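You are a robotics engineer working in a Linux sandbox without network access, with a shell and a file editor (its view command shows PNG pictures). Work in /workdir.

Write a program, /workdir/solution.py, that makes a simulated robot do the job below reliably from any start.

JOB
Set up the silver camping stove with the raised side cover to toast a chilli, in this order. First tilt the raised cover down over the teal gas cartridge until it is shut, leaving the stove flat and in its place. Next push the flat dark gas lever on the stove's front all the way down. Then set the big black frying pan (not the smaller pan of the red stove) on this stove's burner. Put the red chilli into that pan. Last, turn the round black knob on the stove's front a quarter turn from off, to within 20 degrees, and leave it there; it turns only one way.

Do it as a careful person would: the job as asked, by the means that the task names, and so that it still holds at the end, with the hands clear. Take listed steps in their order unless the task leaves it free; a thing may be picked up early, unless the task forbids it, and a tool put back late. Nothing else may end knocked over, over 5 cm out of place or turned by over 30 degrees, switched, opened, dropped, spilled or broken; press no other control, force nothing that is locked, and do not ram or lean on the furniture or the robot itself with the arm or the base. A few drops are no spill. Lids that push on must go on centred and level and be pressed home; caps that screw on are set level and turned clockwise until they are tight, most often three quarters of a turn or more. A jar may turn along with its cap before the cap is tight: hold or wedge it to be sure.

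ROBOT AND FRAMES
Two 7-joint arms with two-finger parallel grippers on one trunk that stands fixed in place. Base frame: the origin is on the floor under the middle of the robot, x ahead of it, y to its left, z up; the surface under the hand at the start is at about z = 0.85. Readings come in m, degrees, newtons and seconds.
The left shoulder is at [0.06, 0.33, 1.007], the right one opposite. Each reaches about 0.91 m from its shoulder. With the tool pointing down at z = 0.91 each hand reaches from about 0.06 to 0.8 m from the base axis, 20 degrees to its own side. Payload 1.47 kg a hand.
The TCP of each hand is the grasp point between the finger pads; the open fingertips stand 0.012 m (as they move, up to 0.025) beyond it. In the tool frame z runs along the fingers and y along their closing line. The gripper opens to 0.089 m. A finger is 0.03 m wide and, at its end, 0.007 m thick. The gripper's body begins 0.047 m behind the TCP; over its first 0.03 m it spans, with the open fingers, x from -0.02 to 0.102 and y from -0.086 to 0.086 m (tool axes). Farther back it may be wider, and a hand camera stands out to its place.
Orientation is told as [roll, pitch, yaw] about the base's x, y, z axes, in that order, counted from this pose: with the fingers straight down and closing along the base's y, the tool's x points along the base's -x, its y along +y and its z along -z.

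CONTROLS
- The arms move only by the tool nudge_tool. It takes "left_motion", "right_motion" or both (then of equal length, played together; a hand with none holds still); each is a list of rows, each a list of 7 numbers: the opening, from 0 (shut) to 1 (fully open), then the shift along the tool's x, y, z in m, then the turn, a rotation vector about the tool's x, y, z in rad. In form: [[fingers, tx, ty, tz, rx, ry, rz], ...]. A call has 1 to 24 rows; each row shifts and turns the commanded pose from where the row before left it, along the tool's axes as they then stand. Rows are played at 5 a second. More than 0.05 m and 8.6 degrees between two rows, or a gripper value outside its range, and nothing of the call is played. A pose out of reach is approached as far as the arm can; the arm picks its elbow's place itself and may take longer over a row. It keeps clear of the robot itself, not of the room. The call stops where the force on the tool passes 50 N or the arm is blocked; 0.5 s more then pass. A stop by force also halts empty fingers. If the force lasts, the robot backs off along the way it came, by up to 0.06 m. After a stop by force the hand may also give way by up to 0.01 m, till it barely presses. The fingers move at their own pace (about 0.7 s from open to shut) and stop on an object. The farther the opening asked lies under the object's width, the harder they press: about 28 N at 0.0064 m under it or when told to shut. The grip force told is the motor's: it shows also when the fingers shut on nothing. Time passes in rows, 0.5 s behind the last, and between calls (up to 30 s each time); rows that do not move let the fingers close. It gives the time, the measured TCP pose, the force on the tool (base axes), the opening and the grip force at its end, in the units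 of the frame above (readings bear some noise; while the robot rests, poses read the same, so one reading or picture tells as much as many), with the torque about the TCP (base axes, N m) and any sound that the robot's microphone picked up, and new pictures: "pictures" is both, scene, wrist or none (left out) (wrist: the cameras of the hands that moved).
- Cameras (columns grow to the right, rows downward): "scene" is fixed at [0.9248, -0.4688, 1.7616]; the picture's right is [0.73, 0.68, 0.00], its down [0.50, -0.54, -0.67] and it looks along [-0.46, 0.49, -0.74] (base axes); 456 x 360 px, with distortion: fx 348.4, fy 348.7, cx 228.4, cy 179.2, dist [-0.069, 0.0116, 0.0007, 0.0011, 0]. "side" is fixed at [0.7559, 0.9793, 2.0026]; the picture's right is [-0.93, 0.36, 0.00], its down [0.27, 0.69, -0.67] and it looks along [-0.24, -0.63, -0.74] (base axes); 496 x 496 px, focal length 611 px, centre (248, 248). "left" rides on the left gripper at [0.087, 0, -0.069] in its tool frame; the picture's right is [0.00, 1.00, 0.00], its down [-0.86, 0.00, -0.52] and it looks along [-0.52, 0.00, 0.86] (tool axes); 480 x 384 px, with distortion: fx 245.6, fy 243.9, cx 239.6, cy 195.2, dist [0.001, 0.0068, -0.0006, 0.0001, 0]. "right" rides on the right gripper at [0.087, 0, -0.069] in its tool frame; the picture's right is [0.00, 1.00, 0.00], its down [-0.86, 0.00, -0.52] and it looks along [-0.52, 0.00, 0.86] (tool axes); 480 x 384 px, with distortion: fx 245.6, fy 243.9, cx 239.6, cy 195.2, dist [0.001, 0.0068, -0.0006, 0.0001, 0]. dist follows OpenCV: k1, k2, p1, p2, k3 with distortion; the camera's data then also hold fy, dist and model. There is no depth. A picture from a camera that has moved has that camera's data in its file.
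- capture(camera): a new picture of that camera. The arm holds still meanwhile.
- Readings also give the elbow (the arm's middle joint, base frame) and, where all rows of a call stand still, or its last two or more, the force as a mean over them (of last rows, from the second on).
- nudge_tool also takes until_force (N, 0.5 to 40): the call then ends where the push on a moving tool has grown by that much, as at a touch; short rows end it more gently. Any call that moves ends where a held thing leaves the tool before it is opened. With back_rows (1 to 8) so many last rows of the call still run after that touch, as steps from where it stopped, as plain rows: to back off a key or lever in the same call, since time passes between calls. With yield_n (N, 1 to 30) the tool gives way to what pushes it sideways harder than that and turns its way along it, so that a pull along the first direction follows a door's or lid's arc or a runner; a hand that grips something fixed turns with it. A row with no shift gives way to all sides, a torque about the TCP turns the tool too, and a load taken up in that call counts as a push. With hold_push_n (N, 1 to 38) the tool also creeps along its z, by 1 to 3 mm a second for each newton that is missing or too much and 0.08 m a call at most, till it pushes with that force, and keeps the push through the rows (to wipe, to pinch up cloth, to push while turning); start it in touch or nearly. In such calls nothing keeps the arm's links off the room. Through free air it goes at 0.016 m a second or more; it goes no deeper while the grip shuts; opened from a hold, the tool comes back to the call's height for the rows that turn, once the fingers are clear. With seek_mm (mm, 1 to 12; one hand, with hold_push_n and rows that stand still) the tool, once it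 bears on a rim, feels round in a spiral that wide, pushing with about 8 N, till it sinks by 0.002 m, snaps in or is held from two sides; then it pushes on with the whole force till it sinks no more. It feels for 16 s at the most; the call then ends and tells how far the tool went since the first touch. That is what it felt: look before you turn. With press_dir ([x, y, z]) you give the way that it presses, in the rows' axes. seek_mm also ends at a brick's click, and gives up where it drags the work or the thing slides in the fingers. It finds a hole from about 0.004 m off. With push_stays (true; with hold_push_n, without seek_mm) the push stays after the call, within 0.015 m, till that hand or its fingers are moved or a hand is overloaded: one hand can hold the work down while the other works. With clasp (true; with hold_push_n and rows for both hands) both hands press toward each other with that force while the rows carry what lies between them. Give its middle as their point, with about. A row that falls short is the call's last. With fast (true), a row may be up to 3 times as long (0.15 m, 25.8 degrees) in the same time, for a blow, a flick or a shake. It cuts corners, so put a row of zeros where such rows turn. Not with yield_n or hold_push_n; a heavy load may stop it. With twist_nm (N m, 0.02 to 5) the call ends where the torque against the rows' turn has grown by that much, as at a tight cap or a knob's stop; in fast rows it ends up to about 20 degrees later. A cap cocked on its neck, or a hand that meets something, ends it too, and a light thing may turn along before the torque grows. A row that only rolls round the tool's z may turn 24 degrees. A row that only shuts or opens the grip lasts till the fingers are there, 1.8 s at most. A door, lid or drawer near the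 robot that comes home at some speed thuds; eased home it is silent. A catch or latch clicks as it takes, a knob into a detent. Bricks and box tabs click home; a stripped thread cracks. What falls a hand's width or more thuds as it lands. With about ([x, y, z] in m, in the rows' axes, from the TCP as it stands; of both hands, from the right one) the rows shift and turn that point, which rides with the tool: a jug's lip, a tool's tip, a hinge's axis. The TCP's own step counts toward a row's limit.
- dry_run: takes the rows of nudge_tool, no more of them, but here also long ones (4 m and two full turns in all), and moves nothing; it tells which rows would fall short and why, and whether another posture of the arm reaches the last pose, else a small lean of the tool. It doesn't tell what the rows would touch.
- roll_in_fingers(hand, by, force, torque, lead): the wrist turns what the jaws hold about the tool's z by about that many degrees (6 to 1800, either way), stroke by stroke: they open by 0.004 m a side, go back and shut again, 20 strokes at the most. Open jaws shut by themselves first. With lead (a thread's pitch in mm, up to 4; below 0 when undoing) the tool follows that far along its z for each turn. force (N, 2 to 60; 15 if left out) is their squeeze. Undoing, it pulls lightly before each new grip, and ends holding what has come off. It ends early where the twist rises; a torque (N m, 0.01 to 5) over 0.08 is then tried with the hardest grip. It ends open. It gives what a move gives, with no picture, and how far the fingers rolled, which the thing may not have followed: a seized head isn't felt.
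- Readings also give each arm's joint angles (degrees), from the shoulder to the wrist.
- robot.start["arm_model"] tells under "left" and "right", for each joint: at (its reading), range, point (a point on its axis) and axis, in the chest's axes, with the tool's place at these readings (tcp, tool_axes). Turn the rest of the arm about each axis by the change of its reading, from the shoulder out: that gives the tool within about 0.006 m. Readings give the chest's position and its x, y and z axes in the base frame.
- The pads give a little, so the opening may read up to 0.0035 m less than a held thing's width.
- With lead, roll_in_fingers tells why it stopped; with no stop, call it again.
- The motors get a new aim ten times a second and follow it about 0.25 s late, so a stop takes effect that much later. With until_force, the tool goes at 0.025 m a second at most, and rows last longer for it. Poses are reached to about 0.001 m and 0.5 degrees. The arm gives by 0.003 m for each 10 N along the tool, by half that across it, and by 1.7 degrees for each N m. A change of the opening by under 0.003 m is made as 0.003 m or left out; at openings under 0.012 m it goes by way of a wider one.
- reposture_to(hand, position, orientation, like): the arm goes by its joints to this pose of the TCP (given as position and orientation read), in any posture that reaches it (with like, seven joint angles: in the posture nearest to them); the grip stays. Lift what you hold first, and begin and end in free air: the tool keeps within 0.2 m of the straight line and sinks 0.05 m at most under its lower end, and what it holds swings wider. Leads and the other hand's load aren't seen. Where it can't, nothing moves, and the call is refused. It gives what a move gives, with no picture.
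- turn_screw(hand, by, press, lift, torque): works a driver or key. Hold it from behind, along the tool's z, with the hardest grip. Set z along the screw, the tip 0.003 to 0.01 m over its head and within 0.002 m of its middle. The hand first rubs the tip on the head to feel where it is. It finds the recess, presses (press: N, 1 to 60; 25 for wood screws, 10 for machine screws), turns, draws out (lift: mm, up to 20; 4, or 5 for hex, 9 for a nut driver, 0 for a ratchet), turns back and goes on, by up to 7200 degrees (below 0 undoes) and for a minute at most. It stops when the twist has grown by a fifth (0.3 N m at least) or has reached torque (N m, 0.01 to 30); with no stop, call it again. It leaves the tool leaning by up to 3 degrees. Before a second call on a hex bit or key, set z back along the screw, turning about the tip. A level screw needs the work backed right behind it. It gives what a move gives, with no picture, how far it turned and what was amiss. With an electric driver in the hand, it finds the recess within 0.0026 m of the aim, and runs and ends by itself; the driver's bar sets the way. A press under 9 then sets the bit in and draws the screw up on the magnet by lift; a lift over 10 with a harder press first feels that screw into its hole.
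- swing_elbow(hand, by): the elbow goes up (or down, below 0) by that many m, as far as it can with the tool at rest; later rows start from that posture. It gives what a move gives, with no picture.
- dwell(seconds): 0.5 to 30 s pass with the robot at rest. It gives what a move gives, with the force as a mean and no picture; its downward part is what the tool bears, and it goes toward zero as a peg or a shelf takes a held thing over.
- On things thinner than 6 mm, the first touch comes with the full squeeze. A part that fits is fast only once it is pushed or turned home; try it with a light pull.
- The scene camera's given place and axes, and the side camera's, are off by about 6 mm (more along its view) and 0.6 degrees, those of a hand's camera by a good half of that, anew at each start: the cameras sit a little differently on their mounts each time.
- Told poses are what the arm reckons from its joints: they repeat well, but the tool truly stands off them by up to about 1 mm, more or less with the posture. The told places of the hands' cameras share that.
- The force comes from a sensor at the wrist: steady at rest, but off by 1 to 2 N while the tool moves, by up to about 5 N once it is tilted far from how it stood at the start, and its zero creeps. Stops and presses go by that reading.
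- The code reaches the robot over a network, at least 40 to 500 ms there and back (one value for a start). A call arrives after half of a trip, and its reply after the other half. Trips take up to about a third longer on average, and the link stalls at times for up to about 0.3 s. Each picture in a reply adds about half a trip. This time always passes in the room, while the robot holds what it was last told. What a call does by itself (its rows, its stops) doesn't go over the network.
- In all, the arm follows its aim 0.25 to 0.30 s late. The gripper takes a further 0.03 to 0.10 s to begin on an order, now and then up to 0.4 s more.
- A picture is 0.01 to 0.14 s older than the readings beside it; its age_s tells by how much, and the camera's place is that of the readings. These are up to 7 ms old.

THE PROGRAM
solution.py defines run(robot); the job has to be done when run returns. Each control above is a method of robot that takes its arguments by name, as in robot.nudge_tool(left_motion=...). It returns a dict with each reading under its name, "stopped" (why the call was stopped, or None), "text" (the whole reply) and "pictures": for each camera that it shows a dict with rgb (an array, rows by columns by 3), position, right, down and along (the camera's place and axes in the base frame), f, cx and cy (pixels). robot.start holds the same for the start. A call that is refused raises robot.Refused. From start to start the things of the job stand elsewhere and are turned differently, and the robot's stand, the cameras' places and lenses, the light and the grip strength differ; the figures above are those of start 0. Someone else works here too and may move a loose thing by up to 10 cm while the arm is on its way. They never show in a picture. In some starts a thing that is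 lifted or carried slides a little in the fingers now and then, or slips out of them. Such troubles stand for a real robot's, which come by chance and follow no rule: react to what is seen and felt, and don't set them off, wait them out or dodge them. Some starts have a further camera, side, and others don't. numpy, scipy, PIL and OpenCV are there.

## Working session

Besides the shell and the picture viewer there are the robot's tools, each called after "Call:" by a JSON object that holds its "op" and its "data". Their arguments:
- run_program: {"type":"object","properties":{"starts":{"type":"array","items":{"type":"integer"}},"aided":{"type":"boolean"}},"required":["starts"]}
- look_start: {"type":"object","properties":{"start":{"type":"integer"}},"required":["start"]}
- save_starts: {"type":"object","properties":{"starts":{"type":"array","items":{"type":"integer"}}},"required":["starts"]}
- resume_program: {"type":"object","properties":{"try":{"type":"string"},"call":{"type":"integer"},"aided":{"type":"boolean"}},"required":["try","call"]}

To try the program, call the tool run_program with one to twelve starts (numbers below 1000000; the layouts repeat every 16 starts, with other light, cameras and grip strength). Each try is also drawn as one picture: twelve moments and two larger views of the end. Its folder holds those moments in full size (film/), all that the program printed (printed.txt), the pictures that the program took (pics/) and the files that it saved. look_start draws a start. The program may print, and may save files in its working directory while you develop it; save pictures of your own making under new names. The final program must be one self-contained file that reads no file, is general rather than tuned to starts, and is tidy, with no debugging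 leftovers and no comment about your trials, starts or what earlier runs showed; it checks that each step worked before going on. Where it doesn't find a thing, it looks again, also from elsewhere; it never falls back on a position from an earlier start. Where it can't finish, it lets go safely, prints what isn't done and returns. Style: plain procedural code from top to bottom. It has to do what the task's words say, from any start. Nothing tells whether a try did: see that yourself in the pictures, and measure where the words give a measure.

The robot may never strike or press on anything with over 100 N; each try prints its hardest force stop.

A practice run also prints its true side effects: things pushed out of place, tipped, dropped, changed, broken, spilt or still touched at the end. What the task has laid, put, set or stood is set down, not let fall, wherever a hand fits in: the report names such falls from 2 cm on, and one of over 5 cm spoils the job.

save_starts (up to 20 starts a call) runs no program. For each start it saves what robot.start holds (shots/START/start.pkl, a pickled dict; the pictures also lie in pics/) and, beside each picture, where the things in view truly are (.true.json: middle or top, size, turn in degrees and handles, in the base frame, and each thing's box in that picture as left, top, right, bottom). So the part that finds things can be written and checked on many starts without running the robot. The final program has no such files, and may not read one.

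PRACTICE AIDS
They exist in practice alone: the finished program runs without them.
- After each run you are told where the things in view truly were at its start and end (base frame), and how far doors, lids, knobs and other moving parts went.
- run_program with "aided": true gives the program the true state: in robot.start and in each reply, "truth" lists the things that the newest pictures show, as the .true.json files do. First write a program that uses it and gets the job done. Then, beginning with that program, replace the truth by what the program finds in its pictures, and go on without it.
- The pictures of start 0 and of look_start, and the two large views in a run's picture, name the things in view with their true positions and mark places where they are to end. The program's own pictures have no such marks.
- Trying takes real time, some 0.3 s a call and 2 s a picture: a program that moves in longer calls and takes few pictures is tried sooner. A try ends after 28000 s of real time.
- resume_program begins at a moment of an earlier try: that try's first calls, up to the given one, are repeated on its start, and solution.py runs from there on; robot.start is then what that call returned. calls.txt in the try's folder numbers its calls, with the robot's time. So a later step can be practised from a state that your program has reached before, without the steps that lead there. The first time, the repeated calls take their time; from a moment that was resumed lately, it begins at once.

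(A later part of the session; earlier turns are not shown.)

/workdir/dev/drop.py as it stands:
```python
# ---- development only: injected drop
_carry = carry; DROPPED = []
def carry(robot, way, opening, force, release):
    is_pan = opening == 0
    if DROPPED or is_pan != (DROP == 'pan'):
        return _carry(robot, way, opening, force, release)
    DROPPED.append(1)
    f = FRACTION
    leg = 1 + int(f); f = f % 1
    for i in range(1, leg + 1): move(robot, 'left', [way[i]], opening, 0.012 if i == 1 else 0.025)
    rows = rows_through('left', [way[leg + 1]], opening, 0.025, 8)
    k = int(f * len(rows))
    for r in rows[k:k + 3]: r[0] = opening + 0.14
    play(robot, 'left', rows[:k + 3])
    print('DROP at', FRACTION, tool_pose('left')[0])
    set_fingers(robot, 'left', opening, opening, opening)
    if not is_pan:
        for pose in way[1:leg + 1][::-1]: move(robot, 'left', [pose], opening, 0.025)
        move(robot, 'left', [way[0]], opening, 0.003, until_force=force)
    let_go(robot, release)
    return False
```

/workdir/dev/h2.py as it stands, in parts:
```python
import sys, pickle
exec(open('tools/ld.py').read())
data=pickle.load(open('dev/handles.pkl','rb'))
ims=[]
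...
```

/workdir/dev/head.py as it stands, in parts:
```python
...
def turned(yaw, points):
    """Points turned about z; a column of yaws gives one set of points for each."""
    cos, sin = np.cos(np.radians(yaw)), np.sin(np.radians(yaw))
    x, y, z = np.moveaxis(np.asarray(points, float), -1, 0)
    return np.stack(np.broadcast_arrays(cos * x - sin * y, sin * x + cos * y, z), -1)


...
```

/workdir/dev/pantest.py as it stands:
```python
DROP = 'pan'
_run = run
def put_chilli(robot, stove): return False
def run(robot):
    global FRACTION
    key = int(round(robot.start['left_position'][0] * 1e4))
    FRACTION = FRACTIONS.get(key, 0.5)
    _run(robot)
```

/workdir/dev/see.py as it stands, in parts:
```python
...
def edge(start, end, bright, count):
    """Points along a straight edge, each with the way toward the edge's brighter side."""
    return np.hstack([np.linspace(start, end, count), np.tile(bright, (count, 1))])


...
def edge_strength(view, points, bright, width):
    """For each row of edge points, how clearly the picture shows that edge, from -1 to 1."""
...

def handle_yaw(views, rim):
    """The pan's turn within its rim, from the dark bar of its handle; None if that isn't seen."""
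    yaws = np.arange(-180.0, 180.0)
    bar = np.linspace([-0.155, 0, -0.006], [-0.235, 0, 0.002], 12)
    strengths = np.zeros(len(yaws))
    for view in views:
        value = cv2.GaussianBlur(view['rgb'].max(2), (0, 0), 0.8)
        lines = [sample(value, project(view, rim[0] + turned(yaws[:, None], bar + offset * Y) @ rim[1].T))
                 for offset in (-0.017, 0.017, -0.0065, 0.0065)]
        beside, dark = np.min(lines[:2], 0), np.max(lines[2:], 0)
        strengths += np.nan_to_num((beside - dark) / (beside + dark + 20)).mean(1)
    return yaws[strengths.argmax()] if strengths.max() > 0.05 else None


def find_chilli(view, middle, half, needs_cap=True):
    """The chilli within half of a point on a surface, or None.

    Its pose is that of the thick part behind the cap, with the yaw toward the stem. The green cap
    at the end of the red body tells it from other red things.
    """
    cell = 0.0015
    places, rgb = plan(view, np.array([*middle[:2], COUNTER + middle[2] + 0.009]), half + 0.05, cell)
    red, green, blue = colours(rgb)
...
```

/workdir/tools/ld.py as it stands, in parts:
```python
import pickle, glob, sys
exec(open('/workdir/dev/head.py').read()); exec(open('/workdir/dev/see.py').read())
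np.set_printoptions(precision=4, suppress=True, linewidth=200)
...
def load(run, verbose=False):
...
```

View /workdir/view/a.png

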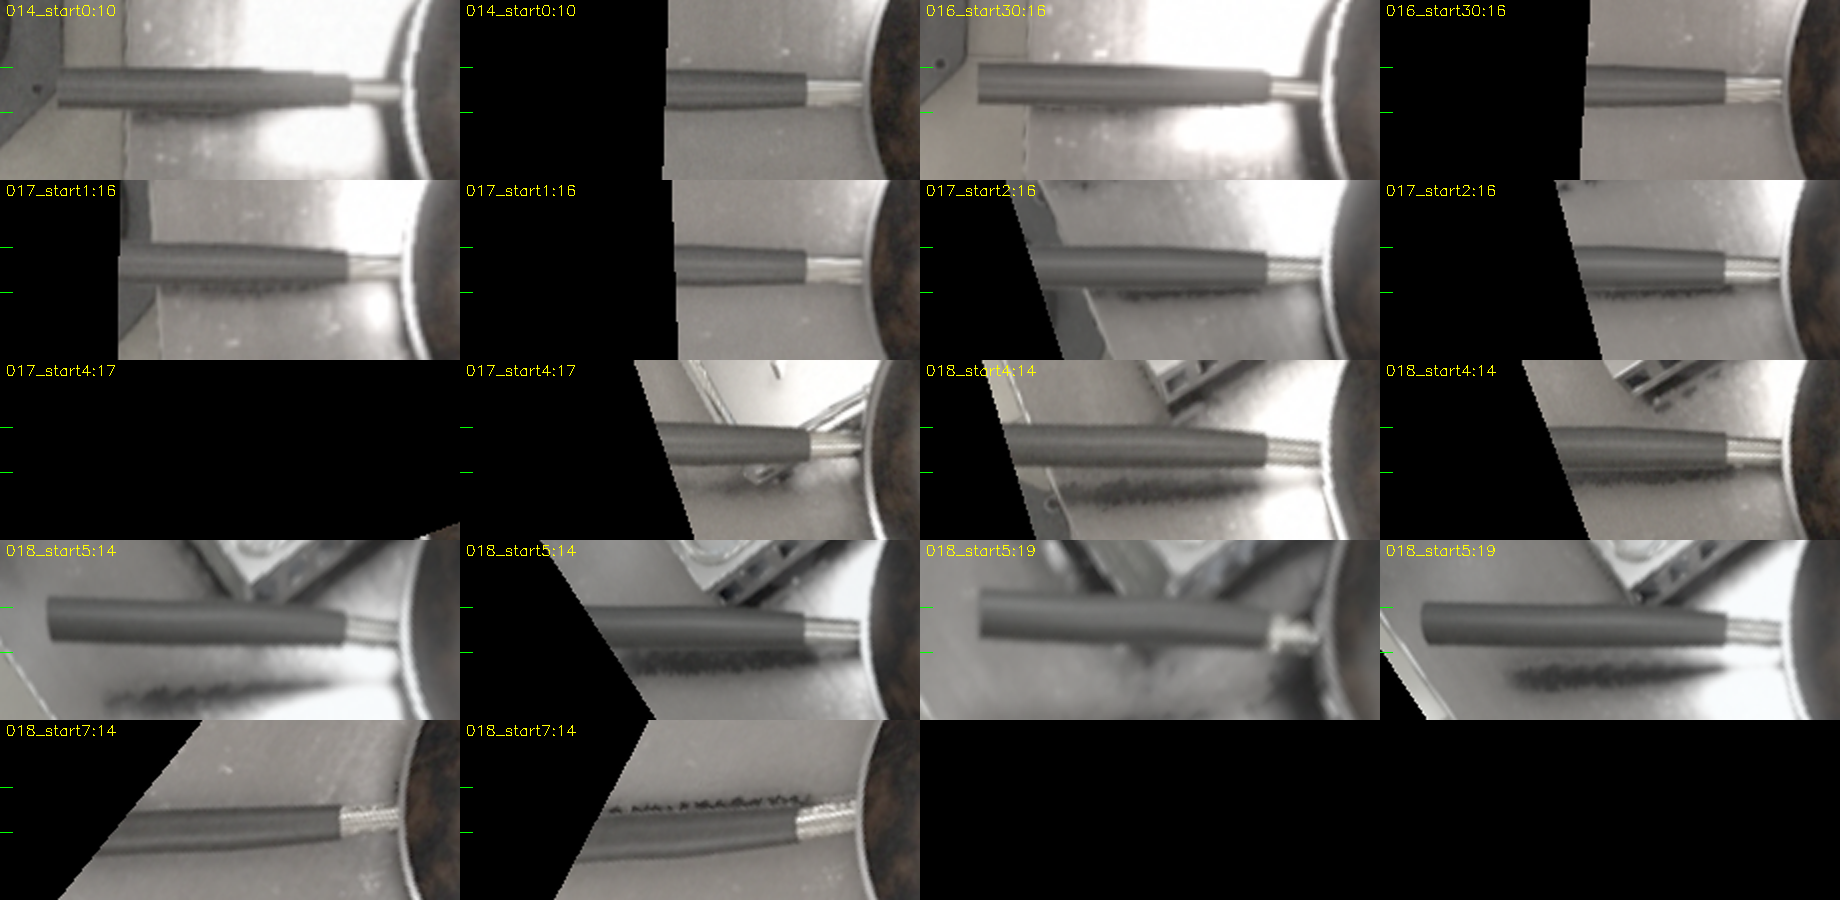

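```bash
cd /workdir && cat > dev/h3.py <<'EOF'
import sys, pickle
exec(open('tools/ld.py').read())
data=pickle.load(open('dev/handles.pkl','rb'))
def hy(views, rim, n, width):
    yaws = np.arange(-180.0, 180.0)[:, None]
    outline = np.vstack([edge([-0.155, -0.009, -0.006], [-0.235, -0.0105, 0.002], -Y, 10),
                         edge([-0.155, 0.009, -0.006], [-0.235, 0.0105, 0.002], Y, 10),
                         edge([-0.147, -0.004, -0.006], [-0.147, 0.004, -0.006], X, n)])
    points, bright = (turned(yaws, part) @ rim[1].T for part in np.hsplit(outline, 2))
    s = np.mean([edge_strength(view, rim[0] + points, bright, width) for view in views], 0)
    b=s.argmax(); far=np.abs((yaws[:,0]-yaws[b,0]+180)%360-180)>12
    return yaws[b,0], s[b], s[far].max()
for d in data:
    print(d['id'],d['truth'],d['yaw'],' | '.join('%4.0f %.2f %.2f'%hy(d['views'],d['rim'],n,w) for n,w in((5,2),(10,2),(10,3),(15,2.5))))
EOF
python3 dev/h3.py
```

```text
014_start0:10 None 0.0    0 0.61 0.27 |    0 0.62 0.25 |    0 0.63 0.33 |    0 0.63 0.26
014_start3:10 None -1.0    0 0.40 0.29 |    0 0.47 0.26 |   -1 0.45 0.33 |    0 0.50 0.27
015_start17:10 None 0.0    0 0.56 0.32 |    0 0.60 0.29 |    0 0.59 0.37 |    0 0.63 0.33
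015_start18:10 None 0.0    0 0.41 0.31 |    0 0.48 0.30 |    0 0.51 0.37 |    0 0.54 0.33
015_start20:10 None -1.0    0 0.52 0.30 |    0 0.56 0.27 |    0 0.58 0.37 |    0 0.60 0.30
015_start21:10 None 0.0    0 0.60 0.28 |    0 0.62 0.26 |    0 0.62 0.33 |    0 0.64 0.29
015_start22:10 None 0.0    0 0.56 0.31 |    0 0.60 0.29 |    0 0.59 0.37 |    0 0.62 0.32
015_start23:10 None 0.0    0 0.55 0.29 |    0 0.59 0.26 |    0 0.57 0.34 |    0 0.61 0.28
015_start24:10 None 0.0    0 0.60 0.31 |    0 0.64 0.29 |    0 0.60 0.37 |    0 0.65 0.32
015_start25:10 None 0.0    0 0.62 0.29 |    0 0.64 0.27 |    0 0.64 0.34 |    0 0.66 0.30
016_start19:10 None 0.0    0 0.49 0.27 |    0 0.53 0.24 |    0 0.52 0.31 |    0 0.57 0.26
016_start23:10 None 0.0    0 0.56 0.28 |    0 0.60 0.25 |    0 0.58 0.33 |    0 0.62 0.28
016_start26:10 None 0.0    0 0.64 0.28 |    0 0.65 0.25 |    0 0.65 0.33 |    0 0.67 0.28
016_start27:10 None 0.0    0 0.53 0.23 |    0 0.54 0.22 |    0 0.56 0.29 |    0 0.57 0.25
016_start28:10 None 0.0    0 0.52 0.28 |    0 0.56 0.25 |    0 0.58 0.34 |    0 0.60 0.27
016_start29:10 None 0.0    0 0.56 0.29 |    0 0.60 0.26 |    0 0.57 0.34 |    0 0.61 0.29
016_start30:10 None 0.0    0 0.57 0.28 |    0 0.57 0.25 |    0 0.61 0.32 |    0 0.60 0.27
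016_start30:16 None -1.0    0 0.56 0.21 |    0 0.58 0.19 |   -1 0.61 0.26 |   -1 0.61 0.22
016_start31:10 None 0.0    0 0.56 0.31 |    0 0.60 0.28 |    0 0.57 0.36 |    0 0.61 0.30
017_start1:10 0.0 0.0    0 0.57 0.30 |    0 0.61 0.27 |    0 0.59 0.36 |    0 0.63 0.30
017_start1:16 4.0 4.0    5 0.46 0.21 |    5 0.51 0.29 |    4 0.52 0.31 |    5 0.54 0.37
017_start12:10 0.0 0.0    0 0.42 0.28 |    0 0.47 0.25 |    0 0.54 0.33 |    0 0.55 0.27
017_start2:10 0.0 0.0    0 0.41 0.33 |    0 0.48 0.31 |    0 0.50 0.38 |    0 0.53 0.34
017_start2:16 23.0 23.0   21 0.30 0.23 |   23 0.37 0.26 |   23 0.44 0.30 |   23 0.47 0.36
017_start4:10 0.0 0.0    0 0.62 0.31 |    0 0.65 0.28 |    0 0.62 0.37 |    0 0.66 0.31
017_start4:17 23.0 24.0   24 0.26 0.09 |   24 0.28 0.07 |   24 0.28 0.10 |   24 0.30 0.08
017_start5:10 0.0 -1.0    0 0.60 0.27 |    0 0.63 0.25 |    0 0.62 0.34 |    0 0.65 0.29
017_start5:17 23.0 -37.0  141 0.31 0.28 |  141 0.26 0.25 |  -23 0.26 0.19 |  -22 0.28 0.19
017_start7:10 0.0 0.0    0 0.60 0.29 |    0 0.63 0.27 |    0 0.59 0.37 |    0 0.64 0.32
017_start7:17 -33.0 None  -35 0.26 0.18 |  -35 0.31 0.21 |  -35 0.30 0.22 |  -35 0.35 0.25
018_start12:10 0.0 0.0    0 0.41 0.28 |    0 0.46 0.24 |    0 0.52 0.32 |    0 0.54 0.26
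018_start4:10 0.0 0.0    0 0.62 0.31 |    0 0.66 0.29 |    0 0.63 0.37 |    0 0.67 0.31
018_start4:14 22.0 18.0   18 0.39 0.28 |   23 0.43 0.27 |   18 0.47 0.32 |   23 0.47 0.30
018_start5:10 0.0 -1.0    0 0.58 0.29 |    0 0.61 0.26 |    0 0.62 0.34 |    0 0.64 0.31
018_start5:14 35.0 None   32 0.31 0.29 |   36 0.35 0.33 |  150 0.38 0.34 |   36 0.39 0.39
018_start5:16 35.0 None   31 0.31 0.13 |   35 0.34 0.14 |   32 0.39 0.17 |   35 0.39 0.18
018_start5:19 35.0 None   35 0.36 0.19 |   35 0.43 0.22 |   35 0.45 0.31 |   35 0.49 0.30
018_start7:10 0.0 0.0    0 0.61 0.31 |    0 0.64 0.28 |    0 0.60 0.36 |    0 0.65 0.31
018_start7:14 -28.0 -31.0  -30 0.26 0.17 |  -28 0.26 0.22 |  -30 0.43 0.24 |  -30 0.36 0.28
```

```bash
cd /workdir && cat > dev/h3.py <<'EOF'
import sys, pickle
exec(open('tools/ld.py').read())
data=pickle.load(open('dev/handles.pkl','rb'))
def hy(views, rim, mode, width):
    yaws = np.arange(-180.0, 180.0)[:, None]
    parts = [edge([-0.155, -0.009, -0.006], [-0.235, -0.0105, 0.002], -Y, 10),
             edge([-0.155, 0.009, -0.006], [-0.235, 0.0105, 0.002], Y, 10),
             edge([-0.147, -0.004, -0.006], [-0.147, 0.004, -0.006], X, 5)]
    s=[]
    for outline in parts:
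        points, bright = (turned(yaws, part) @ rim[1].T for part in np.hsplit(outline, 2))
        s.append([edge_strength(view, rim[0] + points, bright, width) for view in views])
    s=np.array(s) # part, view, yaw
    if mode==0: s=np.minimum(s[0]+s[1],s[2]).mean(0)
    if mode==1: s=(np.clip(s[0]+s[1],0,None)*s[2]).mean(0)
    if mode==2: s=np.minimum((s[0]+s[1]).mean(0),s[2].min(0))
    if mode==3: s=(s[0]+s[1]).mean(0)/2+s[2].min(0)
    b=s.argmax(); far=np.abs((yaws[:,0]-yaws[b,0]+180)%360-180)>12
    return yaws[b,0], s[b], s[far].max()
for d in data:
    print('%16s'%d['id'],'%5s'%d['truth'],' | '.join('%4.0f %.2f %.2f'%hy(d['views'],d['rim'],n,w) for n,w in((0,2.5),(1,2.5),(2,2.5),(3,2.5))))
EOF
python3 dev/h3.py
```

```text
   014_start0:10  None    0 0.67 0.19 |    0 0.78 0.09 |   -1 0.55 0.18 |    0 1.15 0.43
   014_start3:10  None    0 0.53 0.16 |    0 0.44 0.09 |    0 0.54 0.15 |    0 1.08 0.44
  015_start17:10  None    0 0.80 0.24 |    0 0.80 0.17 |    0 0.79 0.22 |    0 1.28 0.56
  015_start18:10  None    0 0.68 0.33 |    0 0.54 0.20 |    0 0.68 0.33 |    0 1.13 0.62
  015_start20:10  None    0 0.76 0.20 |    0 0.73 0.13 |   -1 0.78 0.13 |    0 1.25 0.50
  015_start21:10  None    0 0.74 0.21 |    0 0.83 0.12 |    0 0.72 0.17 |    0 1.28 0.61
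  015_start22:10  None    0 0.79 0.23 |    0 0.78 0.16 |    0 0.79 0.19 |    0 1.28 0.55
  015_start23:10  None    0 0.78 0.22 |    0 0.75 0.14 |    0 0.77 0.20 |    0 1.25 0.49
  015_start24:10  None    0 0.80 0.21 |    0 0.85 0.16 |    0 0.79 0.19 |    0 1.32 0.54
  015_start25:10  None    0 0.75 0.22 |    0 0.88 0.13 |    0 0.74 0.15 |    0 1.33 0.50
  016_start19:10  None    0 0.70 0.19 |    0 0.63 0.10 |    0 0.79 0.19 |    0 1.19 0.45
  016_start23:10  None    0 0.79 0.26 |    0 0.77 0.14 |    0 0.78 0.21 |    0 1.27 0.50
  016_start26:10  None    0 0.75 0.20 |    0 0.89 0.11 |    0 0.72 0.14 |    0 1.32 0.44
  016_start27:10  None    0 0.45 0.18 |    0 0.54 0.09 |    0 0.44 0.14 |    0 0.96 0.35
  016_start28:10  None    0 0.78 0.17 |    0 0.73 0.08 |    0 0.78 0.17 |    0 1.24 0.43
  016_start29:10  None    0 0.79 0.22 |    0 0.76 0.15 |    0 0.79 0.20 |    0 1.27 0.50
  016_start30:10  None    0 0.64 0.18 |    0 0.69 0.09 |   -1 0.51 0.17 |    0 1.08 0.40
  016_start30:16  None    0 0.66 0.15 |   -1 0.71 0.06 |   -1 0.58 0.13 |   -1 1.13 0.33
  016_start31:10  None    0 0.78 0.27 |    0 0.76 0.16 |    0 0.77 0.28 |    0 1.26 0.56
   017_start1:10   0.0    0 0.79 0.24 |    0 0.80 0.14 |    0 0.78 0.17 |    0 1.28 0.51
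   017_start1:16   4.0    5 0.73 0.28 |    5 0.57 0.15 |    5 0.73 0.28 |    5 1.14 0.83
  017_start12:10   0.0    0 0.71 0.18 |    0 0.59 0.09 |    0 0.75 0.19 |    0 1.14 0.44
   017_start2:10   0.0    0 0.66 0.29 |    0 0.53 0.20 |    0 0.67 0.31 |    0 1.12 0.62
   017_start2:16  23.0   21 0.52 0.16 |   23 0.37 0.10 |   21 0.52 0.16 |   23 0.99 0.80
   017_start4:10   0.0    0 0.81 0.22 |    0 0.89 0.14 |    0 0.79 0.15 |    0 1.34 0.53
   017_start4:17  23.0   24 0.38 0.08 |   24 0.36 0.03 | -173 0.03 0.00 |   24 0.24 0.12
   017_start5:10   0.0    0 0.76 0.20 |    0 0.84 0.13 |    0 0.74 0.18 |    0 1.29 0.66
   017_start5:17  23.0  -23 0.35 0.21 |  -22 0.17 0.11 |  -23 0.20 0.06 |  -23 0.41 0.33
   017_start7:10   0.0    0 0.79 0.33 |    0 0.82 0.18 |    0 0.79 0.30 |    0 1.31 0.59
   017_start7:17 -33.0  -35 0.31 0.27 |  160 0.21 0.20 |  -35 0.31 0.00 |  -35 0.60 0.13
  018_start12:10   0.0    0 0.66 0.18 |    0 0.56 0.07 |    0 0.74 0.18 |    0 1.13 0.40
   018_start4:10   0.0    0 0.81 0.23 |    0 0.90 0.15 |    0 0.80 0.15 |    0 1.36 0.54
   018_start4:14  22.0   18 0.54 0.33 |   18 0.44 0.18 |   19 0.53 0.30 |   23 1.00 0.64
   018_start5:10   0.0    0 0.74 0.18 |    0 0.83 0.12 |    0 0.74 0.18 |    0 1.28 0.67
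   018_start5:14  35.0  150 0.48 0.36 |   32 0.39 0.28 |  150 0.49 0.41 |   36 0.85 0.83
   018_start5:16  35.0   32 0.42 0.19 |   32 0.50 0.14 |   35 0.42 0.03 |   35 0.66 0.16
   018_start5:19  35.0   35 0.53 0.33 |   35 0.42 0.20 |   35 0.53 0.30 |   35 1.04 0.57
   018_start7:10   0.0    0 0.80 0.30 |    0 0.85 0.18 |    0 0.80 0.27 |    0 1.33 0.55
   018_start7:14 -28.0  -30 0.38 0.20 |  -30 0.29 0.09 |  -28 0.43 0.15 |  -28 0.71 0.55
```

```bash
cd /workdir && python3 - <<'EOF'
s=open('dev/see.py').read()
a=s.index('def handle_yaw'); b=s.index('def find_chilli')
new='''def handle_yaw(views, rim):
    """The pan's turn within its rim, from the dark grip on the bright neck of its handle; None if that isn't seen."""
    yaws = np.arange(-120.0, 121.0)
    edges = [edge([-0.147, -0.004, -0.006], [-0.147, 0.004, -0.006], X, 5),
             edge([-0.155, 0.009, -0.006], [-0.235, 0.0105, 0.002], Y, 10),
             edge([-0.155, -0.009, -0.006], [-0.235, -0.0105, 0.002], -Y, 10)]
    edges = [[turned(yaws[:, None], part) @ rim[1].T for part in np.hsplit(each, 2)] for each in edges]
    strengths = np.zeros(len(yaws))
    for view in views:
        neck, left, right = (edge_strength(view, rim[0] + points, bright, 2.5) for points, bright in edges)
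        strengths += neck * np.maximum(left + right, 0) / len(views)
    return yaws[strengths.argmax()] if strengths.max() > 0.2 else None


'''
open('dev/see.py','w').write(s[:a]+new+s[b:])
EOF
cat > dev/h4.py <<'EOF'
import sys, pickle
exec(open('tools/ld.py').read())
data=pickle.load(open('dev/handles.pkl','rb'))
print([(d['id'],d['truth'],handle_yaw(d['views'],d['rim'])) for d in data])
EOF
python3 dev/h4.py; cat dev/head.py dev/see.py dev/steps.py dev/tail.py dev/drop.py dev/fr.py dev/pantest.py > solution.py
```

```text
[('014_start0:10', None, np.float64(0.0)), ('014_start3:10', None, np.float64(0.0)), ('015_start17:10', None, np.float64(0.0)), ('015_start18:10', None, np.float64(0.0)), ('015_start20:10', None, np.float64(0.0)), ('015_start21:10', None, np.float64(0.0)), ('015_start22:10', None, np.float64(0.0)), ('015_start23:10', None, np.float64(0.0)), ('015_start24:10', None, np.float64(0.0)), ('015_start25:10', None, np.float64(0.0)), ('016_start19:10', None, np.float64(0.0)), ('016_start23:10', None, np.float64(0.0)), ('016_start26:10', None, np.float64(0.0)), ('016_start27:10', None, np.float64(0.0)), ('016_start28:10', None, np.float64(0.0)), ('016_start29:10', None, np.float64(0.0)), ('016_start30:10', None, np.float64(0.0)), ('016_start30:16', None, np.float64(-1.0)), ('016_start31:10', None, np.float64(0.0)), ('017_start1:10', 0.0, np.float64(0.0)), ('017_start1:16', 4.0, np.float64(5.0)), ('017_start12:10', 0.0, np.float64(0.0)), ('017_start2:10', 0.0, np.float64(0.0)), ('017_start2:16', 23.0, np.float64(23.0)), ('017_start4:10', 0.0, np.float64(0.0)), ('017_start4:17', 23.0, np.float64(24.0)), ('017_start5:10', 0.0, np.float64(0.0)), ('017_start5:17', 23.0, None), ('017_start7:10', 0.0, np.float64(0.0)), ('017_start7:17', -33.0, np.float64(-35.0)),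 ('018_start12:10', 0.0, np.float64(0.0)), ('018_start4:10', 0.0, np.float64(0.0)), ('018_start4:14', 22.0, np.float64(18.0)), ('018_start5:10', 0.0, np.float64(0.0)), ('018_start5:14', 35.0, np.float64(32.0)), ('018_start5:16', 35.0, np.float64(32.0)), ('018_start5:19', 35.0, np.float64(35.0)), ('018_start7:10', 0.0, np.float64(0.0)), ('018_start7:14', -28.0, np.float64(-30.0))]
```

Call:
{"op": "run_program", "data": {"starts": [5,1,2], "aided": true}}

```text
start 5: the program ran to its end; ended at 148 s after 98 calls; force stops 0; side effects: none; picture: runs/019_start5/film.png
truly, at the start (base frame, m): silver stove cartridge cover middle [0.612, -0.266, 0.96], turned to 70.0 degrees (shut 0.0, open 110.0); silver stove gas lever middle [0.467, -0.146, 0.898], slid to 0.0 (shut 0.0, open 0.022); frying pan middle [0.535, 0.25, 0.884], turned 180.0 degrees; silver stove ring top [0.615, -0.058, 0.931], turned 180.0 degrees; chilli middle [0.791, 0.324, 0.86], turned 101.0 degrees; silver stove knob middle [0.47, -0.213, 0.885], turned to 0.0 degrees (shut 0.0, open 140.0); silver stove middle [0.615, -0.093, 0.894], turned 180.0 degrees; chopping block middle [0.638, -0.705, 0.87], turned 180.0 degrees
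truly, at the end (base frame, m): silver stove cartridge cover middle [0.612, -0.215, 0.934], turned to -0.0 degrees (shut 0.0, open 110.0); silver stove gas lever middle [0.467, -0.146, 0.876], slid to 0.022 (shut 0.0, open 0.022); frying pan middle [0.531, -0.065, 0.965], turned -178.0 degrees; silver stove ring top [0.615, -0.058, 0.931], turned 180.0 degrees; chilli middle [0.791, 0.324, 0.86], turned 101.0 degrees; silver stove knob middle [0.47, -0.213, 0.885], turned to 0.0 degrees (shut 0.0, open 140.0); silver stove middle [0.615, -0.093, 0.894], turned 180.0 degrees; silver stove gas valve middle [0.524, -0.213, 0.895], slid to 0.011 (shut 0.0, open 0.011); gas cartridge middle [0.616, -0.213, 0.902], turned -90.0 degrees; wooden spoon middle [0.48, 0.5, 0.858], turned -85.0 degrees
truly, parts that move: silver stove cartridge cover turns from 0 (shut) to 110 (open) degrees: 70 at the start, -0 to 70 on the way, -0 at the end; silver stove gas lever slides from 0 (shut) to 22 (open) mm: 0 at the start, 0 to 22 on the way, 22 at the end; silver stove knob turns from 0 (shut) to 140 (open) degrees: 0 at the start, 0 to 0 on the way, 0 at the end; silver stove gas valve slides from 0 (shut) to 11 (open) mm: 0 at the start, 0 to 11 on the way, 11 at the end; silver stove cartridge clamp slides from 0 (shut) to 12 (open) mm: 0 at the start, 0 to 12.2 on the way, 12.2 at the end
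DROP at 0.55 [0.5117 0.0673 1.0119]
Not done: put the chilli into the pan; turn the knob a quarter turn.

start 1: the program ran to its end; ended at 144 s after 93 calls; force stops 0; side effects: none; picture: runs/019_start1/film.png
truly, at the start (base frame, m): silver stove cartridge cover middle [0.562, -0.266, 0.96], turned to 70.0 degrees (shut 0.0, open 110.0); silver stove gas lever middle [0.417, -0.146, 0.898], slid to 0.0 (shut 0.0, open 0.022); frying pan middle [0.485, 0.25, 0.884], turned 180.0 degrees; silver stove ring top [0.565, -0.058, 0.931], turned 180.0 degrees; chilli middle [0.759, 0.435, 0.86], turned -148.0 degrees; silver stove knob middle [0.42, -0.213, 0.885], turned to 0.0 degrees (shut 0.0, open 140.0); silver stove middle [0.565, -0.093, 0.894], turned 180.0 degrees; silver stove gas valve middle [0.463, -0.213, 0.895], slid to 0.0 (shut 0.0, open 0.011); gas cartridge middle [0.565, -0.213, 0.902], turned 7.0 degrees
truly, at the end (base frame, m): silver stove cartridge cover middle [0.562, -0.215, 0.934], turned to -0.0 degrees (shut 0.0, open 110.0); silver stove gas lever middle [0.417, -0.146, 0.876], slid to 0.022 (shut 0.0, open 0.022); frying pan middle [0.478, -0.062, 0.965], turned -177.0 degrees; silver stove ring top [0.565, -0.058, 0.931], turned 180.0 degrees; chilli middle [0.759, 0.435, 0.86], turned -148.0 degrees; silver stove knob middle [0.42, -0.213, 0.885], turned to 0.0 degrees (shut 0.0, open 140.0); silver stove middle [0.565, -0.093, 0.894], turned 180.0 degrees; silver stove gas valve middle [0.474, -0.213, 0.895], slid to 0.011 (shut 0.0, open 0.011); gas cartridge middle [0.566, -0.213, 0.902], turned -90.0 degrees; wooden spoon middle [0.43, 0.5, 0.858], turned -85.0 degrees; silver stove cartridge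 clamp middle [0.658, -0.213, 0.908], slid to 0.0122 (shut 0.0, open 0.012); lemongrass stalk middle [0.569, -0.479, 0.858], turned 167.0 degrees
truly, parts that move: silver stove cartridge cover turns from 0 (shut) to 110 (open) degrees: 70 at the start, -0 to 70 on the way, -0 at the end; silver stove gas lever slides from 0 (shut) to 22 (open) mm: 0 at the start, 0 to 22 on the way, 22 at the end; silver stove knob turns from 0 (shut) to 140 (open) degrees: 0 at the start, 0 to 0 on the way, 0 at the end; silver stove gas valve slides from 0 (shut) to 11 (open) mm: 0 at the start, 0 to 11 on the way, 11 at the end; silver stove cartridge clamp slides from 0 (shut) to 12 (open) mm: 0 at the start, 0 to 12.2 on the way, 12.2 at the end
DROP at 0.2 [0.4643 0.1874 1.0121]
Not done: put the chilli into the pan; turn the knob a quarter turn.

start 2: the program ran to its end; ended at 137 s after 93 calls; force stops 0; side effects: none; picture: runs/019_start2/film.png
truly, at the start (base frame, m): silver stove cartridge cover middle [0.477, -0.219, 0.96], turned to 70.1 degrees (shut 0.0, open 110.0); silver stove gas lever middle [0.323, -0.11, 0.898], slid to 0.0 (shut 0.0, open 0.022); frying pan middle [0.485, 0.3, 0.884], turned 180.0 degrees; silver stove ring top [0.464, -0.011, 0.931], turned -176.0 degrees; chilli middle [0.783, 0.348, 0.86], turned -16.0 degrees; silver stove knob middle [0.331, -0.176, 0.885], turned to 0.0 degrees (shut 0.0, open 140.0); silver stove middle [0.467, -0.046, 0.894], turned -176.0 degrees; silver stove gas valve middle [0.374, -0.173, 0.895], slid to 0.0 (shut 0.0, open 0.011); gas cartridge middle [0.476, -0.166, 0.902], turned -5.0 degrees; silver stove cartridge clamp middle [0.581, -0.158, 0.908], slid to 0.0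 (shut 0.0, open 0.012)
truly, at the end (base frame, m): silver stove cartridge cover middle [0.473, -0.168, 0.934], turned to -0.0 degrees (shut 0.0, open 110.0); silver stove gas lever middle [0.323, -0.11, 0.876], slid to 0.022 (shut 0.0, open 0.022); frying pan middle [0.379, -0.021, 0.965], turned -172.0 degrees; silver stove ring top [0.464, -0.011, 0.931], turned -176.0 degrees; chilli middle [0.783, 0.348, 0.86], turned -16.0 degrees; silver stove knob middle [0.33, -0.176, 0.885], turned to 0.0 degrees (shut 0.0, open 140.0); silver stove middle [0.467, -0.046, 0.894], turned -176.0 degrees; silver stove gas valve middle [0.385, -0.172, 0.895], slid to 0.011 (shut 0.0, open 0.011); gas cartridge middle [0.476, -0.166, 0.902], turned 89.0 degrees; silver stove cartridge clamp middle [0.569, -0.159, 0.908], slid to 0.0122 (shut 0.0, open 0.012); lemongrass stalk middle [0.569, -0.429, 0.858], turned 167.0 degrees; lemongrass stalk middle [0.579, -0.464, 0.857], turned 172.0 degrees; wooden spoon middle [0.43, 0.55, 0.858], turned -85.0 degrees
truly, parts that move: silver stove cartridge cover turns from 0 (shut) to 110 (open) degrees: 70.1 at the start, -0 to 70.1 on the way, -0 at the end; silver stove gas lever slides from 0 (shut) to 22 (open) mm: 0 at the start, 0 to 22 on the way, 22 at the end; silver stove knob turns from 0 (shut) to 140 (open) degrees: 0 at the start, 0 to 0 on the way, 0 at the end; silver stove gas valve slides from 0 (shut) to 11 (open) mm: 0 at the start, 0 to 11 on the way, 11 at the end; silver stove cartridge clamp slides from 0 (shut) to 12 (open) mm: 0 at the start, 0 to 12.2 on the way, 12.2 at the end
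DROP at 0.35 [0.4139 0.1955 1.0117]
Not done: put the chilli into the pan; turn the knob a quarter turn.
```

```bash
cd /workdir && cat dev/head.py dev/see.py dev/steps.py dev/tail.py > solution.py; cat tools/scan.py
```

```text
import sys, glob, re
for run in sorted(sum((glob.glob(a) for a in sys.argv[1:]), [])):
    L=open(run+'/log.txt').read().split('\n'); out=[]
    n=lambda k: sum(k in l for l in L)
    grips=[]
    for i,l in enumerate(L):
        m=re.match(r'(\S+) ([\d.]+) (\[.*?\]) (\[.*?\]) F (\[.*?\]) gap ([\d.]+) ([\d.]+)',l)
        if m:
            who,t,p,o,F,gap,gf=m.groups(); F=eval(F); gap=float(gap); gf=float(gf)
            expected = who in ('shut_cover/move','push_lever/move','move_pan/carry/move','move_chilli/carry/move','put_chilli/move_chilli/move','turn_knob/move') and 'changed by' in l
            if 'STOP' in l and not expected: out.append('%s %s %s gap %s %s %s'%(who,t,p,gap,gf,l[l.index('STOP'):][:80]))
            if 'heard' in l and who!='shut_cover/move': out.append('%s %s %s'%(who,t,l[l.index('heard'):]))
            if max(map(abs,F))>8: out.append('%s %s F %s'%(who,t,F))
            if ('chilli' in who or 'grip_gently' in who) and gf>8: out.append('%s %s grip %s gap %s'%(who,t,gf,gap))
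            if who=='move_pan/carry/move' and 'STOP' in l and abs(eval(p)[2]-0.9685)>0.003: out.append('pan down at %s'%p)
            if who=='move_chilli/carry/move' and 'STOP' in l and abs(eval(p)[2]-0.9615)>0.003: out.append('chilli down at %s %s'%(p,o))
            if who=='put_chilli/move_chilli/move' and 'STOP' in l and eval(p)[2]>0.879: out.append('approach stop at %s'%p)
            if who=='move_chilli/carry/move': grips.append(gf)
        if l.startswith('  = ') and l.endswith('None'): out.append(l.strip())
    mo=re.findall(r'mount_offset.*float32\(([\d.]{4})',"\n".join(L))
    print(run.split('/')[-1],'mount',mo,'chilli searches',n('search_chilli\n')+sum(l.endswith('search_chilli') for l in L),'pan',sum(l.endswith('search_pan') for l in L),'knob',[l.split()[-1] for l in L if 'knob_angle' in l],'grip',(min(grips),max(grips)) if grips else None)
    for o in out: print('    ',o)
```

Call:
{"op": "run_program", "data": {"starts": [32,33,35,39,42,45]}}

```text
start 32: the program ran to its end; ended at 184 s after 132 calls; force stops 0; side effects: none; picture: runs/020_start32/film.png
truly, at the start (base frame, m): silver stove cartridge cover middle [0.475, -0.303, 0.96], turned to 70.1 degrees (shut 0.0, open 110.0); silver stove gas lever middle [0.363, -0.151, 0.898], slid to 0.0 (shut 0.0, open 0.022); frying pan middle [0.535, 0.2, 0.884], turned 180.0 degrees; silver stove ring top [0.529, -0.102, 0.931], turned 166.0 degrees; chilli middle [0.737, 0.4, 0.86], turned -13.0 degrees; silver stove knob middle [0.349, -0.216, 0.885], turned to 0.0 degrees (shut 0.0, open 140.0); silver stove middle [0.52, -0.136, 0.894], turned 166.0 degrees; silver stove gas valve middle [0.391, -0.227, 0.895], slid to 0.0 (shut 0.0, open 0.011); gas cartridge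 middle [0.491, -0.252, 0.902], turned -24.0 degrees; silver stove cartridge clamp middle [0.592, -0.278, 0.908], slid to 0.0 (shut 0.0, open 0.012)
truly, at the end (base frame, m): silver stove cartridge cover middle [0.487, -0.253, 0.934], turned to -0.0 degrees (shut 0.0, open 110.0); silver stove gas lever middle [0.363, -0.151, 0.876], slid to 0.022 (shut 0.0, open 0.022); frying pan middle [0.448, -0.089, 0.965], turned 170.0 degrees; silver stove ring top [0.529, -0.102, 0.931], turned 166.0 degrees; chilli middle [0.524, -0.098, 0.945], turned -62.0 degrees; silver stove knob middle [0.349, -0.216, 0.885], turned to 92.0 degrees (shut 0.0, open 140.0); silver stove middle [0.52, -0.136, 0.894], turned 166.0 degrees; wooden spoon middle [0.48, 0.45, 0.858], turned -85.0 degrees
truly, parts that move: silver stove cartridge cover turns from 0 (shut) to 110 (open) degrees: 70.1 at the start, -0 to 70.1 on the way, -0 at the end; silver stove gas lever slides from 0 (shut) to 22 (open) mm: 0 at the start, 0 to 22 on the way, 22 at the end; silver stove knob turns from 0 (shut) to 140 (open) degrees: 0 at the start, 0 to 92 on the way, 92 at the end; silver stove gas valve slides from 0 (shut) to 11 (open) mm: 0 at the start, 0 to 11 on the way, 11 at the end; silver stove cartridge clamp slides from 0 (shut) to 12 (open) mm: 0 at the start, 0 to 12.2 on the way, 12.2 at the end
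All five steps are done.

start 33: the program ran to its end; ended at 197 s after 130 calls; force stops 0; side effects: none; picture: runs/020_start33/film.png
truly, at the start (base frame, m): silver stove cartridge cover middle [0.562, -0.266, 0.96], turned to 70.0 degrees (shut 0.0, open 110.0); silver stove gas lever middle [0.417, -0.146, 0.898], slid to 0.0 (shut 0.0, open 0.022); frying pan middle [0.485, 0.25, 0.884], turned 180.0 degrees; silver stove ring top [0.565, -0.058, 0.931], turned 180.0 degrees; chilli middle [0.759, 0.435, 0.86], turned -148.0 degrees; silver stove knob middle [0.42, -0.213, 0.885], turned to 0.0 degrees (shut 0.0, open 140.0); silver stove middle [0.565, -0.093, 0.894], turned 180.0 degrees; chopping block middle [0.588, -0.705, 0.87], turned 180.0 degrees
truly, at the end (base frame, m): silver stove cartridge cover middle [0.562, -0.215, 0.934], turned to -0.0 degrees (shut 0.0, open 110.0); silver stove gas lever middle [0.417, -0.146, 0.876], slid to 0.022 (shut 0.0, open 0.022); frying pan middle [0.477, -0.06, 0.965], turned -177.0 degrees; silver stove ring top [0.565, -0.058, 0.931], turned 180.0 degrees; chilli middle [0.566, -0.057, 0.945], turned 167.0 degrees; silver stove knob middle [0.42, -0.213, 0.885], turned to 90.7 degrees (shut 0.0, open 140.0); silver stove middle [0.565, -0.093, 0.894], turned 180.0 degrees; silver stove gas valve middle [0.474, -0.213, 0.895], slid to 0.011 (shut 0.0, open 0.011); gas cartridge middle [0.566, -0.213, 0.902], turned 46.0 degrees; wooden spoon middle [0.43, 0.5, 0.858], turned -85.0 degrees; silver stove cartridge clamp middle [0.658, -0.213, 0.908], slid to 0.0122 (shut 0.0, open 0.012); lemongrass stalk middle [0.569, -0.479, 0.858], turned 167.0 degrees
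truly, parts that move: silver stove cartridge cover turns from 0 (shut) to 110 (open) degrees: 70 at the start, -0 to 70 on the way, -0 at the end; silver stove gas lever slides from 0 (shut) to 22 (open) mm: 0 at the start, 0 to 22 on the way, 22 at the end; silver stove knob turns from 0 (shut) to 140 (open) degrees: 0 at the start, 0 to 90.7 on the way, 90.7 at the end; silver stove gas valve slides from 0 (shut) to 11 (open) mm: 0 at the start, 0 to 11 on the way, 11 at the end; silver stove cartridge clamp slides from 0 (shut) to 12 (open) mm: 0 at the start, 0 to 12.2 on the way, 12.2 at the end
All five steps are done.

start 35: the program ran to its end; ended at 190 s after 128 calls; force stops 0; side effects: none; picture: runs/020_start35/film.png
truly, at the start (base frame, m): silver stove cartridge cover middle [0.512, -0.316, 0.96], turned to 70.0 degrees (shut 0.0, open 110.0); silver stove gas lever middle [0.367, -0.196, 0.898], slid to 0.0 (shut 0.0, open 0.022); frying pan middle [0.435, 0.2, 0.884], turned 180.0 degrees; silver stove ring top [0.515, -0.108, 0.931], turned 180.0 degrees; chilli middle [0.587, 0.462, 0.86], turned -140.0 degrees; silver stove knob middle [0.37, -0.263, 0.885], turned to 0.0 degrees (shut 0.0, open 140.0); silver stove middle [0.515, -0.143, 0.894], turned 180.0 degrees; silver stove gas valve middle [0.413, -0.263, 0.895], slid to 0.0 (shut 0.0, open 0.011); gas cartridge middle [0.515, -0.263, 0.902], turned 7.0 degrees; silver stove cartridge clamp middle [0.62, -0.263, 0.908], slid to 0.0 (shut 0.0, open 0.012)
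truly, at the end (base frame, m): silver stove cartridge cover middle [0.512, -0.265, 0.934], turned to -0.0 degrees (shut 0.0, open 110.0); silver stove gas lever middle [0.367, -0.196, 0.876], slid to 0.022 (shut 0.0, open 0.022); frying pan middle [0.428, -0.109, 0.965], turned -177.0 degrees; silver stove ring top [0.515, -0.108, 0.931], turned 180.0 degrees; chilli middle [0.514, -0.113, 0.942], turned 166.0 degrees; silver stove knob middle [0.37, -0.263, 0.885], turned to 89.8 degrees (shut 0.0, open 140.0); silver stove middle [0.515, -0.143, 0.894], turned 180.0 degrees; silver stove gas valve middle [0.424, -0.263, 0.895], slid to 0.011 (shut 0.0, open 0.011); gas cartridge middle [0.516, -0.263, 0.902], turned 44.0 degrees; silver stove cartridge clamp middle [0.608, -0.263, 0.908], slid to 0.0122 (shut 0.0, open 0.012); wooden spoon middle [0.38, 0.45, 0.858], turned -85.0 degrees; tongs middle [0.484, 0.493, 0.865], turned -95.0 degrees; lemongrass stalk middle [0.519, -0.529, 0.858], turned 167.0 degrees
truly, parts that move: silver stove cartridge cover turns from 0 (shut) to 110 (open) degrees: 70 at the start, -0 to 70 on the way, -0 at the end; silver stove gas lever slides from 0 (shut) to 22 (open) mm: 0 at the start, 0 to 22 on the way, 22 at the end; silver stove knob turns from 0 (shut) to 140 (open) degrees: 0 at the start, 0 to 89.8 on the way, 89.8 at the end; silver stove gas valve slides from 0 (shut) to 11 (open) mm: 0 at the start, 0 to 11 on the way, 11 at the end; silver stove cartridge clamp slides from 0 (shut) to 12 (open) mm: 0 at the start, 0 to 12.2 on the way, 12.2 at the end; silver stove valve pin slides from 0 (shut) to 4 (open) mm: 3.6 at the start, 3.6 to 3.6 on the way, 3.6 at the end
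All five steps are done.

start 39: the program ran to its end; ended at 175 s after 130 calls; force stops 0; side effects: none; picture: runs/020_start39/film.png
truly, at the start (base frame, m): silver stove cartridge cover middle [0.492, -0.266, 0.96], turned to 70.1 degrees (shut 0.0, open 110.0); silver stove gas lever middle [0.351, -0.14, 0.898], slid to 0.0 (shut 0.0, open 0.022); frying pan middle [0.435, 0.25, 0.884], turned 180.0 degrees; silver stove ring top [0.503, -0.058, 0.931], turned 178.0 degrees; chilli middle [0.733, 0.462, 0.86], turned -83.0 degrees; silver stove knob middle [0.351, -0.207, 0.885], turned to 0.0 degrees (shut 0.0, open 140.0); silver stove middle [0.501, -0.093, 0.894], turned 178.0 degrees; silver stove gas valve middle [0.395, -0.209, 0.895], slid to 0.0 (shut 0.0, open 0.011); gas cartridge middle [0.497, -0.213, 0.902], turned -12.0 degrees; silver stove cartridge clamp middle [0.602, -0.217, 0.908], slid to 0.0 (shut 0.0, open 0.012)
truly, at the end (base frame, m): silver stove cartridge cover middle [0.494, -0.214, 0.934], turned to -0.0 degrees (shut 0.0, open 110.0); silver stove gas lever middle [0.351, -0.14, 0.876], slid to 0.022 (shut 0.0, open 0.022); frying pan middle [0.414, -0.057, 0.965], turned -179.0 degrees; silver stove ring top [0.503, -0.058, 0.931], turned 178.0 degrees; chilli middle [0.504, -0.053, 0.942], turned -134.0 degrees; silver stove knob middle [0.351, -0.207, 0.885], turned to 87.3 degrees (shut 0.0, open 140.0); silver stove middle [0.501, -0.093, 0.894], turned 178.0 degrees; silver stove gas valve middle [0.406, -0.209, 0.895], slid to 0.011 (shut 0.0, open 0.011); gas cartridge middle [0.497, -0.213, 0.902], turned 24.0 degrees; silver stove cartridge clamp middle [0.59, -0.217, 0.908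], slid to 0.0122 (shut 0.0, open 0.012); lemongrass stalk middle [0.519, -0.479, 0.858], turned 167.0 degrees; wooden spoon middle [0.38, 0.5, 0.858], turned -85.0 degrees; lemongrass stalk middle [0.529, -0.514, 0.857], turned 172.0 degrees
truly, parts that move: silver stove cartridge cover turns from 0 (shut) to 110 (open) degrees: 70.1 at the start, -0 to 70.1 on the way, -0 at the end; silver stove gas lever slides from 0 (shut) to 22 (open) mm: 0 at the start, 0 to 22 on the way, 22 at the end; silver stove knob turns from 0 (shut) to 140 (open) degrees: 0 at the start, 0 to 87.3 on the way, 87.3 at the end; silver stove gas valve slides from 0 (shut) to 11 (open) mm: 0 at the start, 0 to 11 on the way, 11 at the end; silver stove cartridge clamp slides from 0 (shut) to 12 (open) mm: 0 at the start, 0 to 12.2 on the way, 12.2 at the end
All five steps are done.

start 42: the program ran to its end; ended at 177 s after 132 calls; force stops 0; side effects: none; picture: runs/020_start42/film.png
truly, at the start (base frame, m): silver stove cartridge cover middle [0.612, -0.277, 0.96], turned to 70.1 degrees (shut 0.0, open 110.0); silver stove gas lever middle [0.466, -0.159, 0.898], slid to 0.0 (shut 0.0, open 0.022); frying pan middle [0.535, 0.25, 0.884], turned 180.0 degrees; silver stove ring top [0.613, -0.069, 0.931], turned -179.0 degrees; chilli middle [0.714, 0.493, 0.86], turned 26.0 degrees; silver stove knob middle [0.469, -0.226, 0.885], turned to 0.0 degrees (shut 0.0, open 140.0); silver stove middle [0.613, -0.104, 0.894], turned -179.0 degrees; silver stove gas valve middle [0.512, -0.225, 0.895], slid to 0.0 (shut 0.0, open 0.011); gas cartridge middle [0.615, -0.224, 0.902], turned -9.0 degrees
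truly, at the end (base frame, m): silver stove cartridge cover middle [0.612, -0.226, 0.934], turned to -0.0 degrees (shut 0.0, open 110.0); silver stove gas lever middle [0.466, -0.159, 0.876], slid to 0.022 (shut 0.0, open 0.022); frying pan middle [0.527, -0.075, 0.965], turned -175.0 degrees; silver stove ring top [0.613, -0.069, 0.931], turned -179.0 degrees; chilli middle [0.606, -0.069, 0.945], turned -25.0 degrees; silver stove knob middle [0.469, -0.226, 0.885], turned to 88.7 degrees (shut 0.0, open 140.0); silver stove middle [0.613, -0.104, 0.894], turned -179.0 degrees; silver stove gas valve middle [0.523, -0.225, 0.895], slid to 0.011 (shut 0.0, open 0.011); wooden spoon middle [0.48, 0.5, 0.858], turned -85.0 degrees
truly, parts that move: silver stove cartridge cover turns from 0 (shut) to 110 (open) degrees: 70.1 at the start, -0 to 70.1 on the way, -0 at the end; silver stove gas lever slides from 0 (shut) to 22 (open) mm: 0 at the start, 0 to 22 on the way, 22 at the end; silver stove knob turns from 0 (shut) to 140 (open) degrees: 0 at the start, 0 to 88.7 on the way, 88.7 at the end; silver stove gas valve slides from 0 (shut) to 11 (open) mm: 0 at the start, 0 to 11 on the way, 11 at the end; silver stove cartridge clamp slides from 0 (shut) to 12 (open) mm: 0 at the start, 0 to 12.2 on the way, 12.2 at the end
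All five steps are done.

start 45: the program ran to its end; ended at 164 s after 126 calls; force stops 0; side effects: none; picture: runs/020_start45/film.png
truly, at the start (base frame, m): silver stove cartridge cover middle [0.512, -0.266, 0.96], turned to 70.0 degrees (shut 0.0, open 110.0); silver stove gas lever middle [0.367, -0.146, 0.898], slid to 0.0 (shut 0.0, open 0.022); frying pan middle [0.435, 0.25, 0.884], turned 180.0 degrees; silver stove ring top [0.515, -0.058, 0.931], turned 180.0 degrees; chilli middle [0.632, 0.456, 0.86], turned -122.0 degrees; silver stove knob middle [0.37, -0.213, 0.885], turned to 0.0 degrees (shut 0.0, open 140.0); silver stove middle [0.515, -0.093, 0.894], turned 180.0 degrees; silver stove gas valve middle [0.413, -0.213, 0.895], slid to 0.0 (shut 0.0, open 0.011); gas cartridge middle [0.515, -0.213, 0.902], turned 7.0 degrees; silver stove cartridge clamp middle [0.62, -0.213, 0.908], slid to 0.0 (shut 0.0, open 0.012)
truly, at the end (base frame, m): silver stove cartridge cover middle [0.512, -0.215, 0.934], turned to -0.0 degrees (shut 0.0, open 110.0); silver stove gas lever middle [0.367, -0.146, 0.876], slid to 0.022 (shut 0.0, open 0.022); frying pan middle [0.427, -0.066, 0.965], turned -176.0 degrees; silver stove ring top [0.515, -0.058, 0.931], turned 180.0 degrees; chilli middle [0.515, -0.065, 0.942], turned -174.0 degrees; silver stove knob middle [0.37, -0.213, 0.885], turned to 89.8 degrees (shut 0.0, open 140.0); silver stove middle [0.515, -0.093, 0.894], turned 180.0 degrees; silver stove gas valve middle [0.424, -0.213, 0.895], slid to 0.011 (shut 0.0, open 0.011); gas cartridge middle [0.516, -0.213, 0.902], turned 51.0 degrees; silver stove cartridge clamp middle [0.608, -0.213, 0.908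], slid to 0.0122 (shut 0.0, open 0.012); lemongrass stalk middle [0.519, -0.479, 0.858], turned 167.0 degrees; wooden spoon middle [0.38, 0.5, 0.858], turned -85.0 degrees; lemongrass stalk middle [0.529, -0.514, 0.857], turned 172.0 degrees
truly, parts that move: silver stove cartridge cover turns from 0 (shut) to 110 (open) degrees: 70 at the start, -0 to 70 on the way, -0 at the end; silver stove gas lever slides from 0 (shut) to 22 (open) mm: 0 at the start, 0 to 22 on the way, 22 at the end; silver stove knob turns from 0 (shut) to 140 (open) degrees: 0 at the start, 0 to 89.8 on the way, 89.8 at the end; silver stove gas valve slides from 0 (shut) to 11 (open) mm: 0 at the start, 0 to 11 on the way, 11 at the end; silver stove cartridge clamp slides from 0 (shut) to 12 (open) mm: 0 at the start, 0 to 12.2 on the way, 12.2 at the end
All five steps are done.
```

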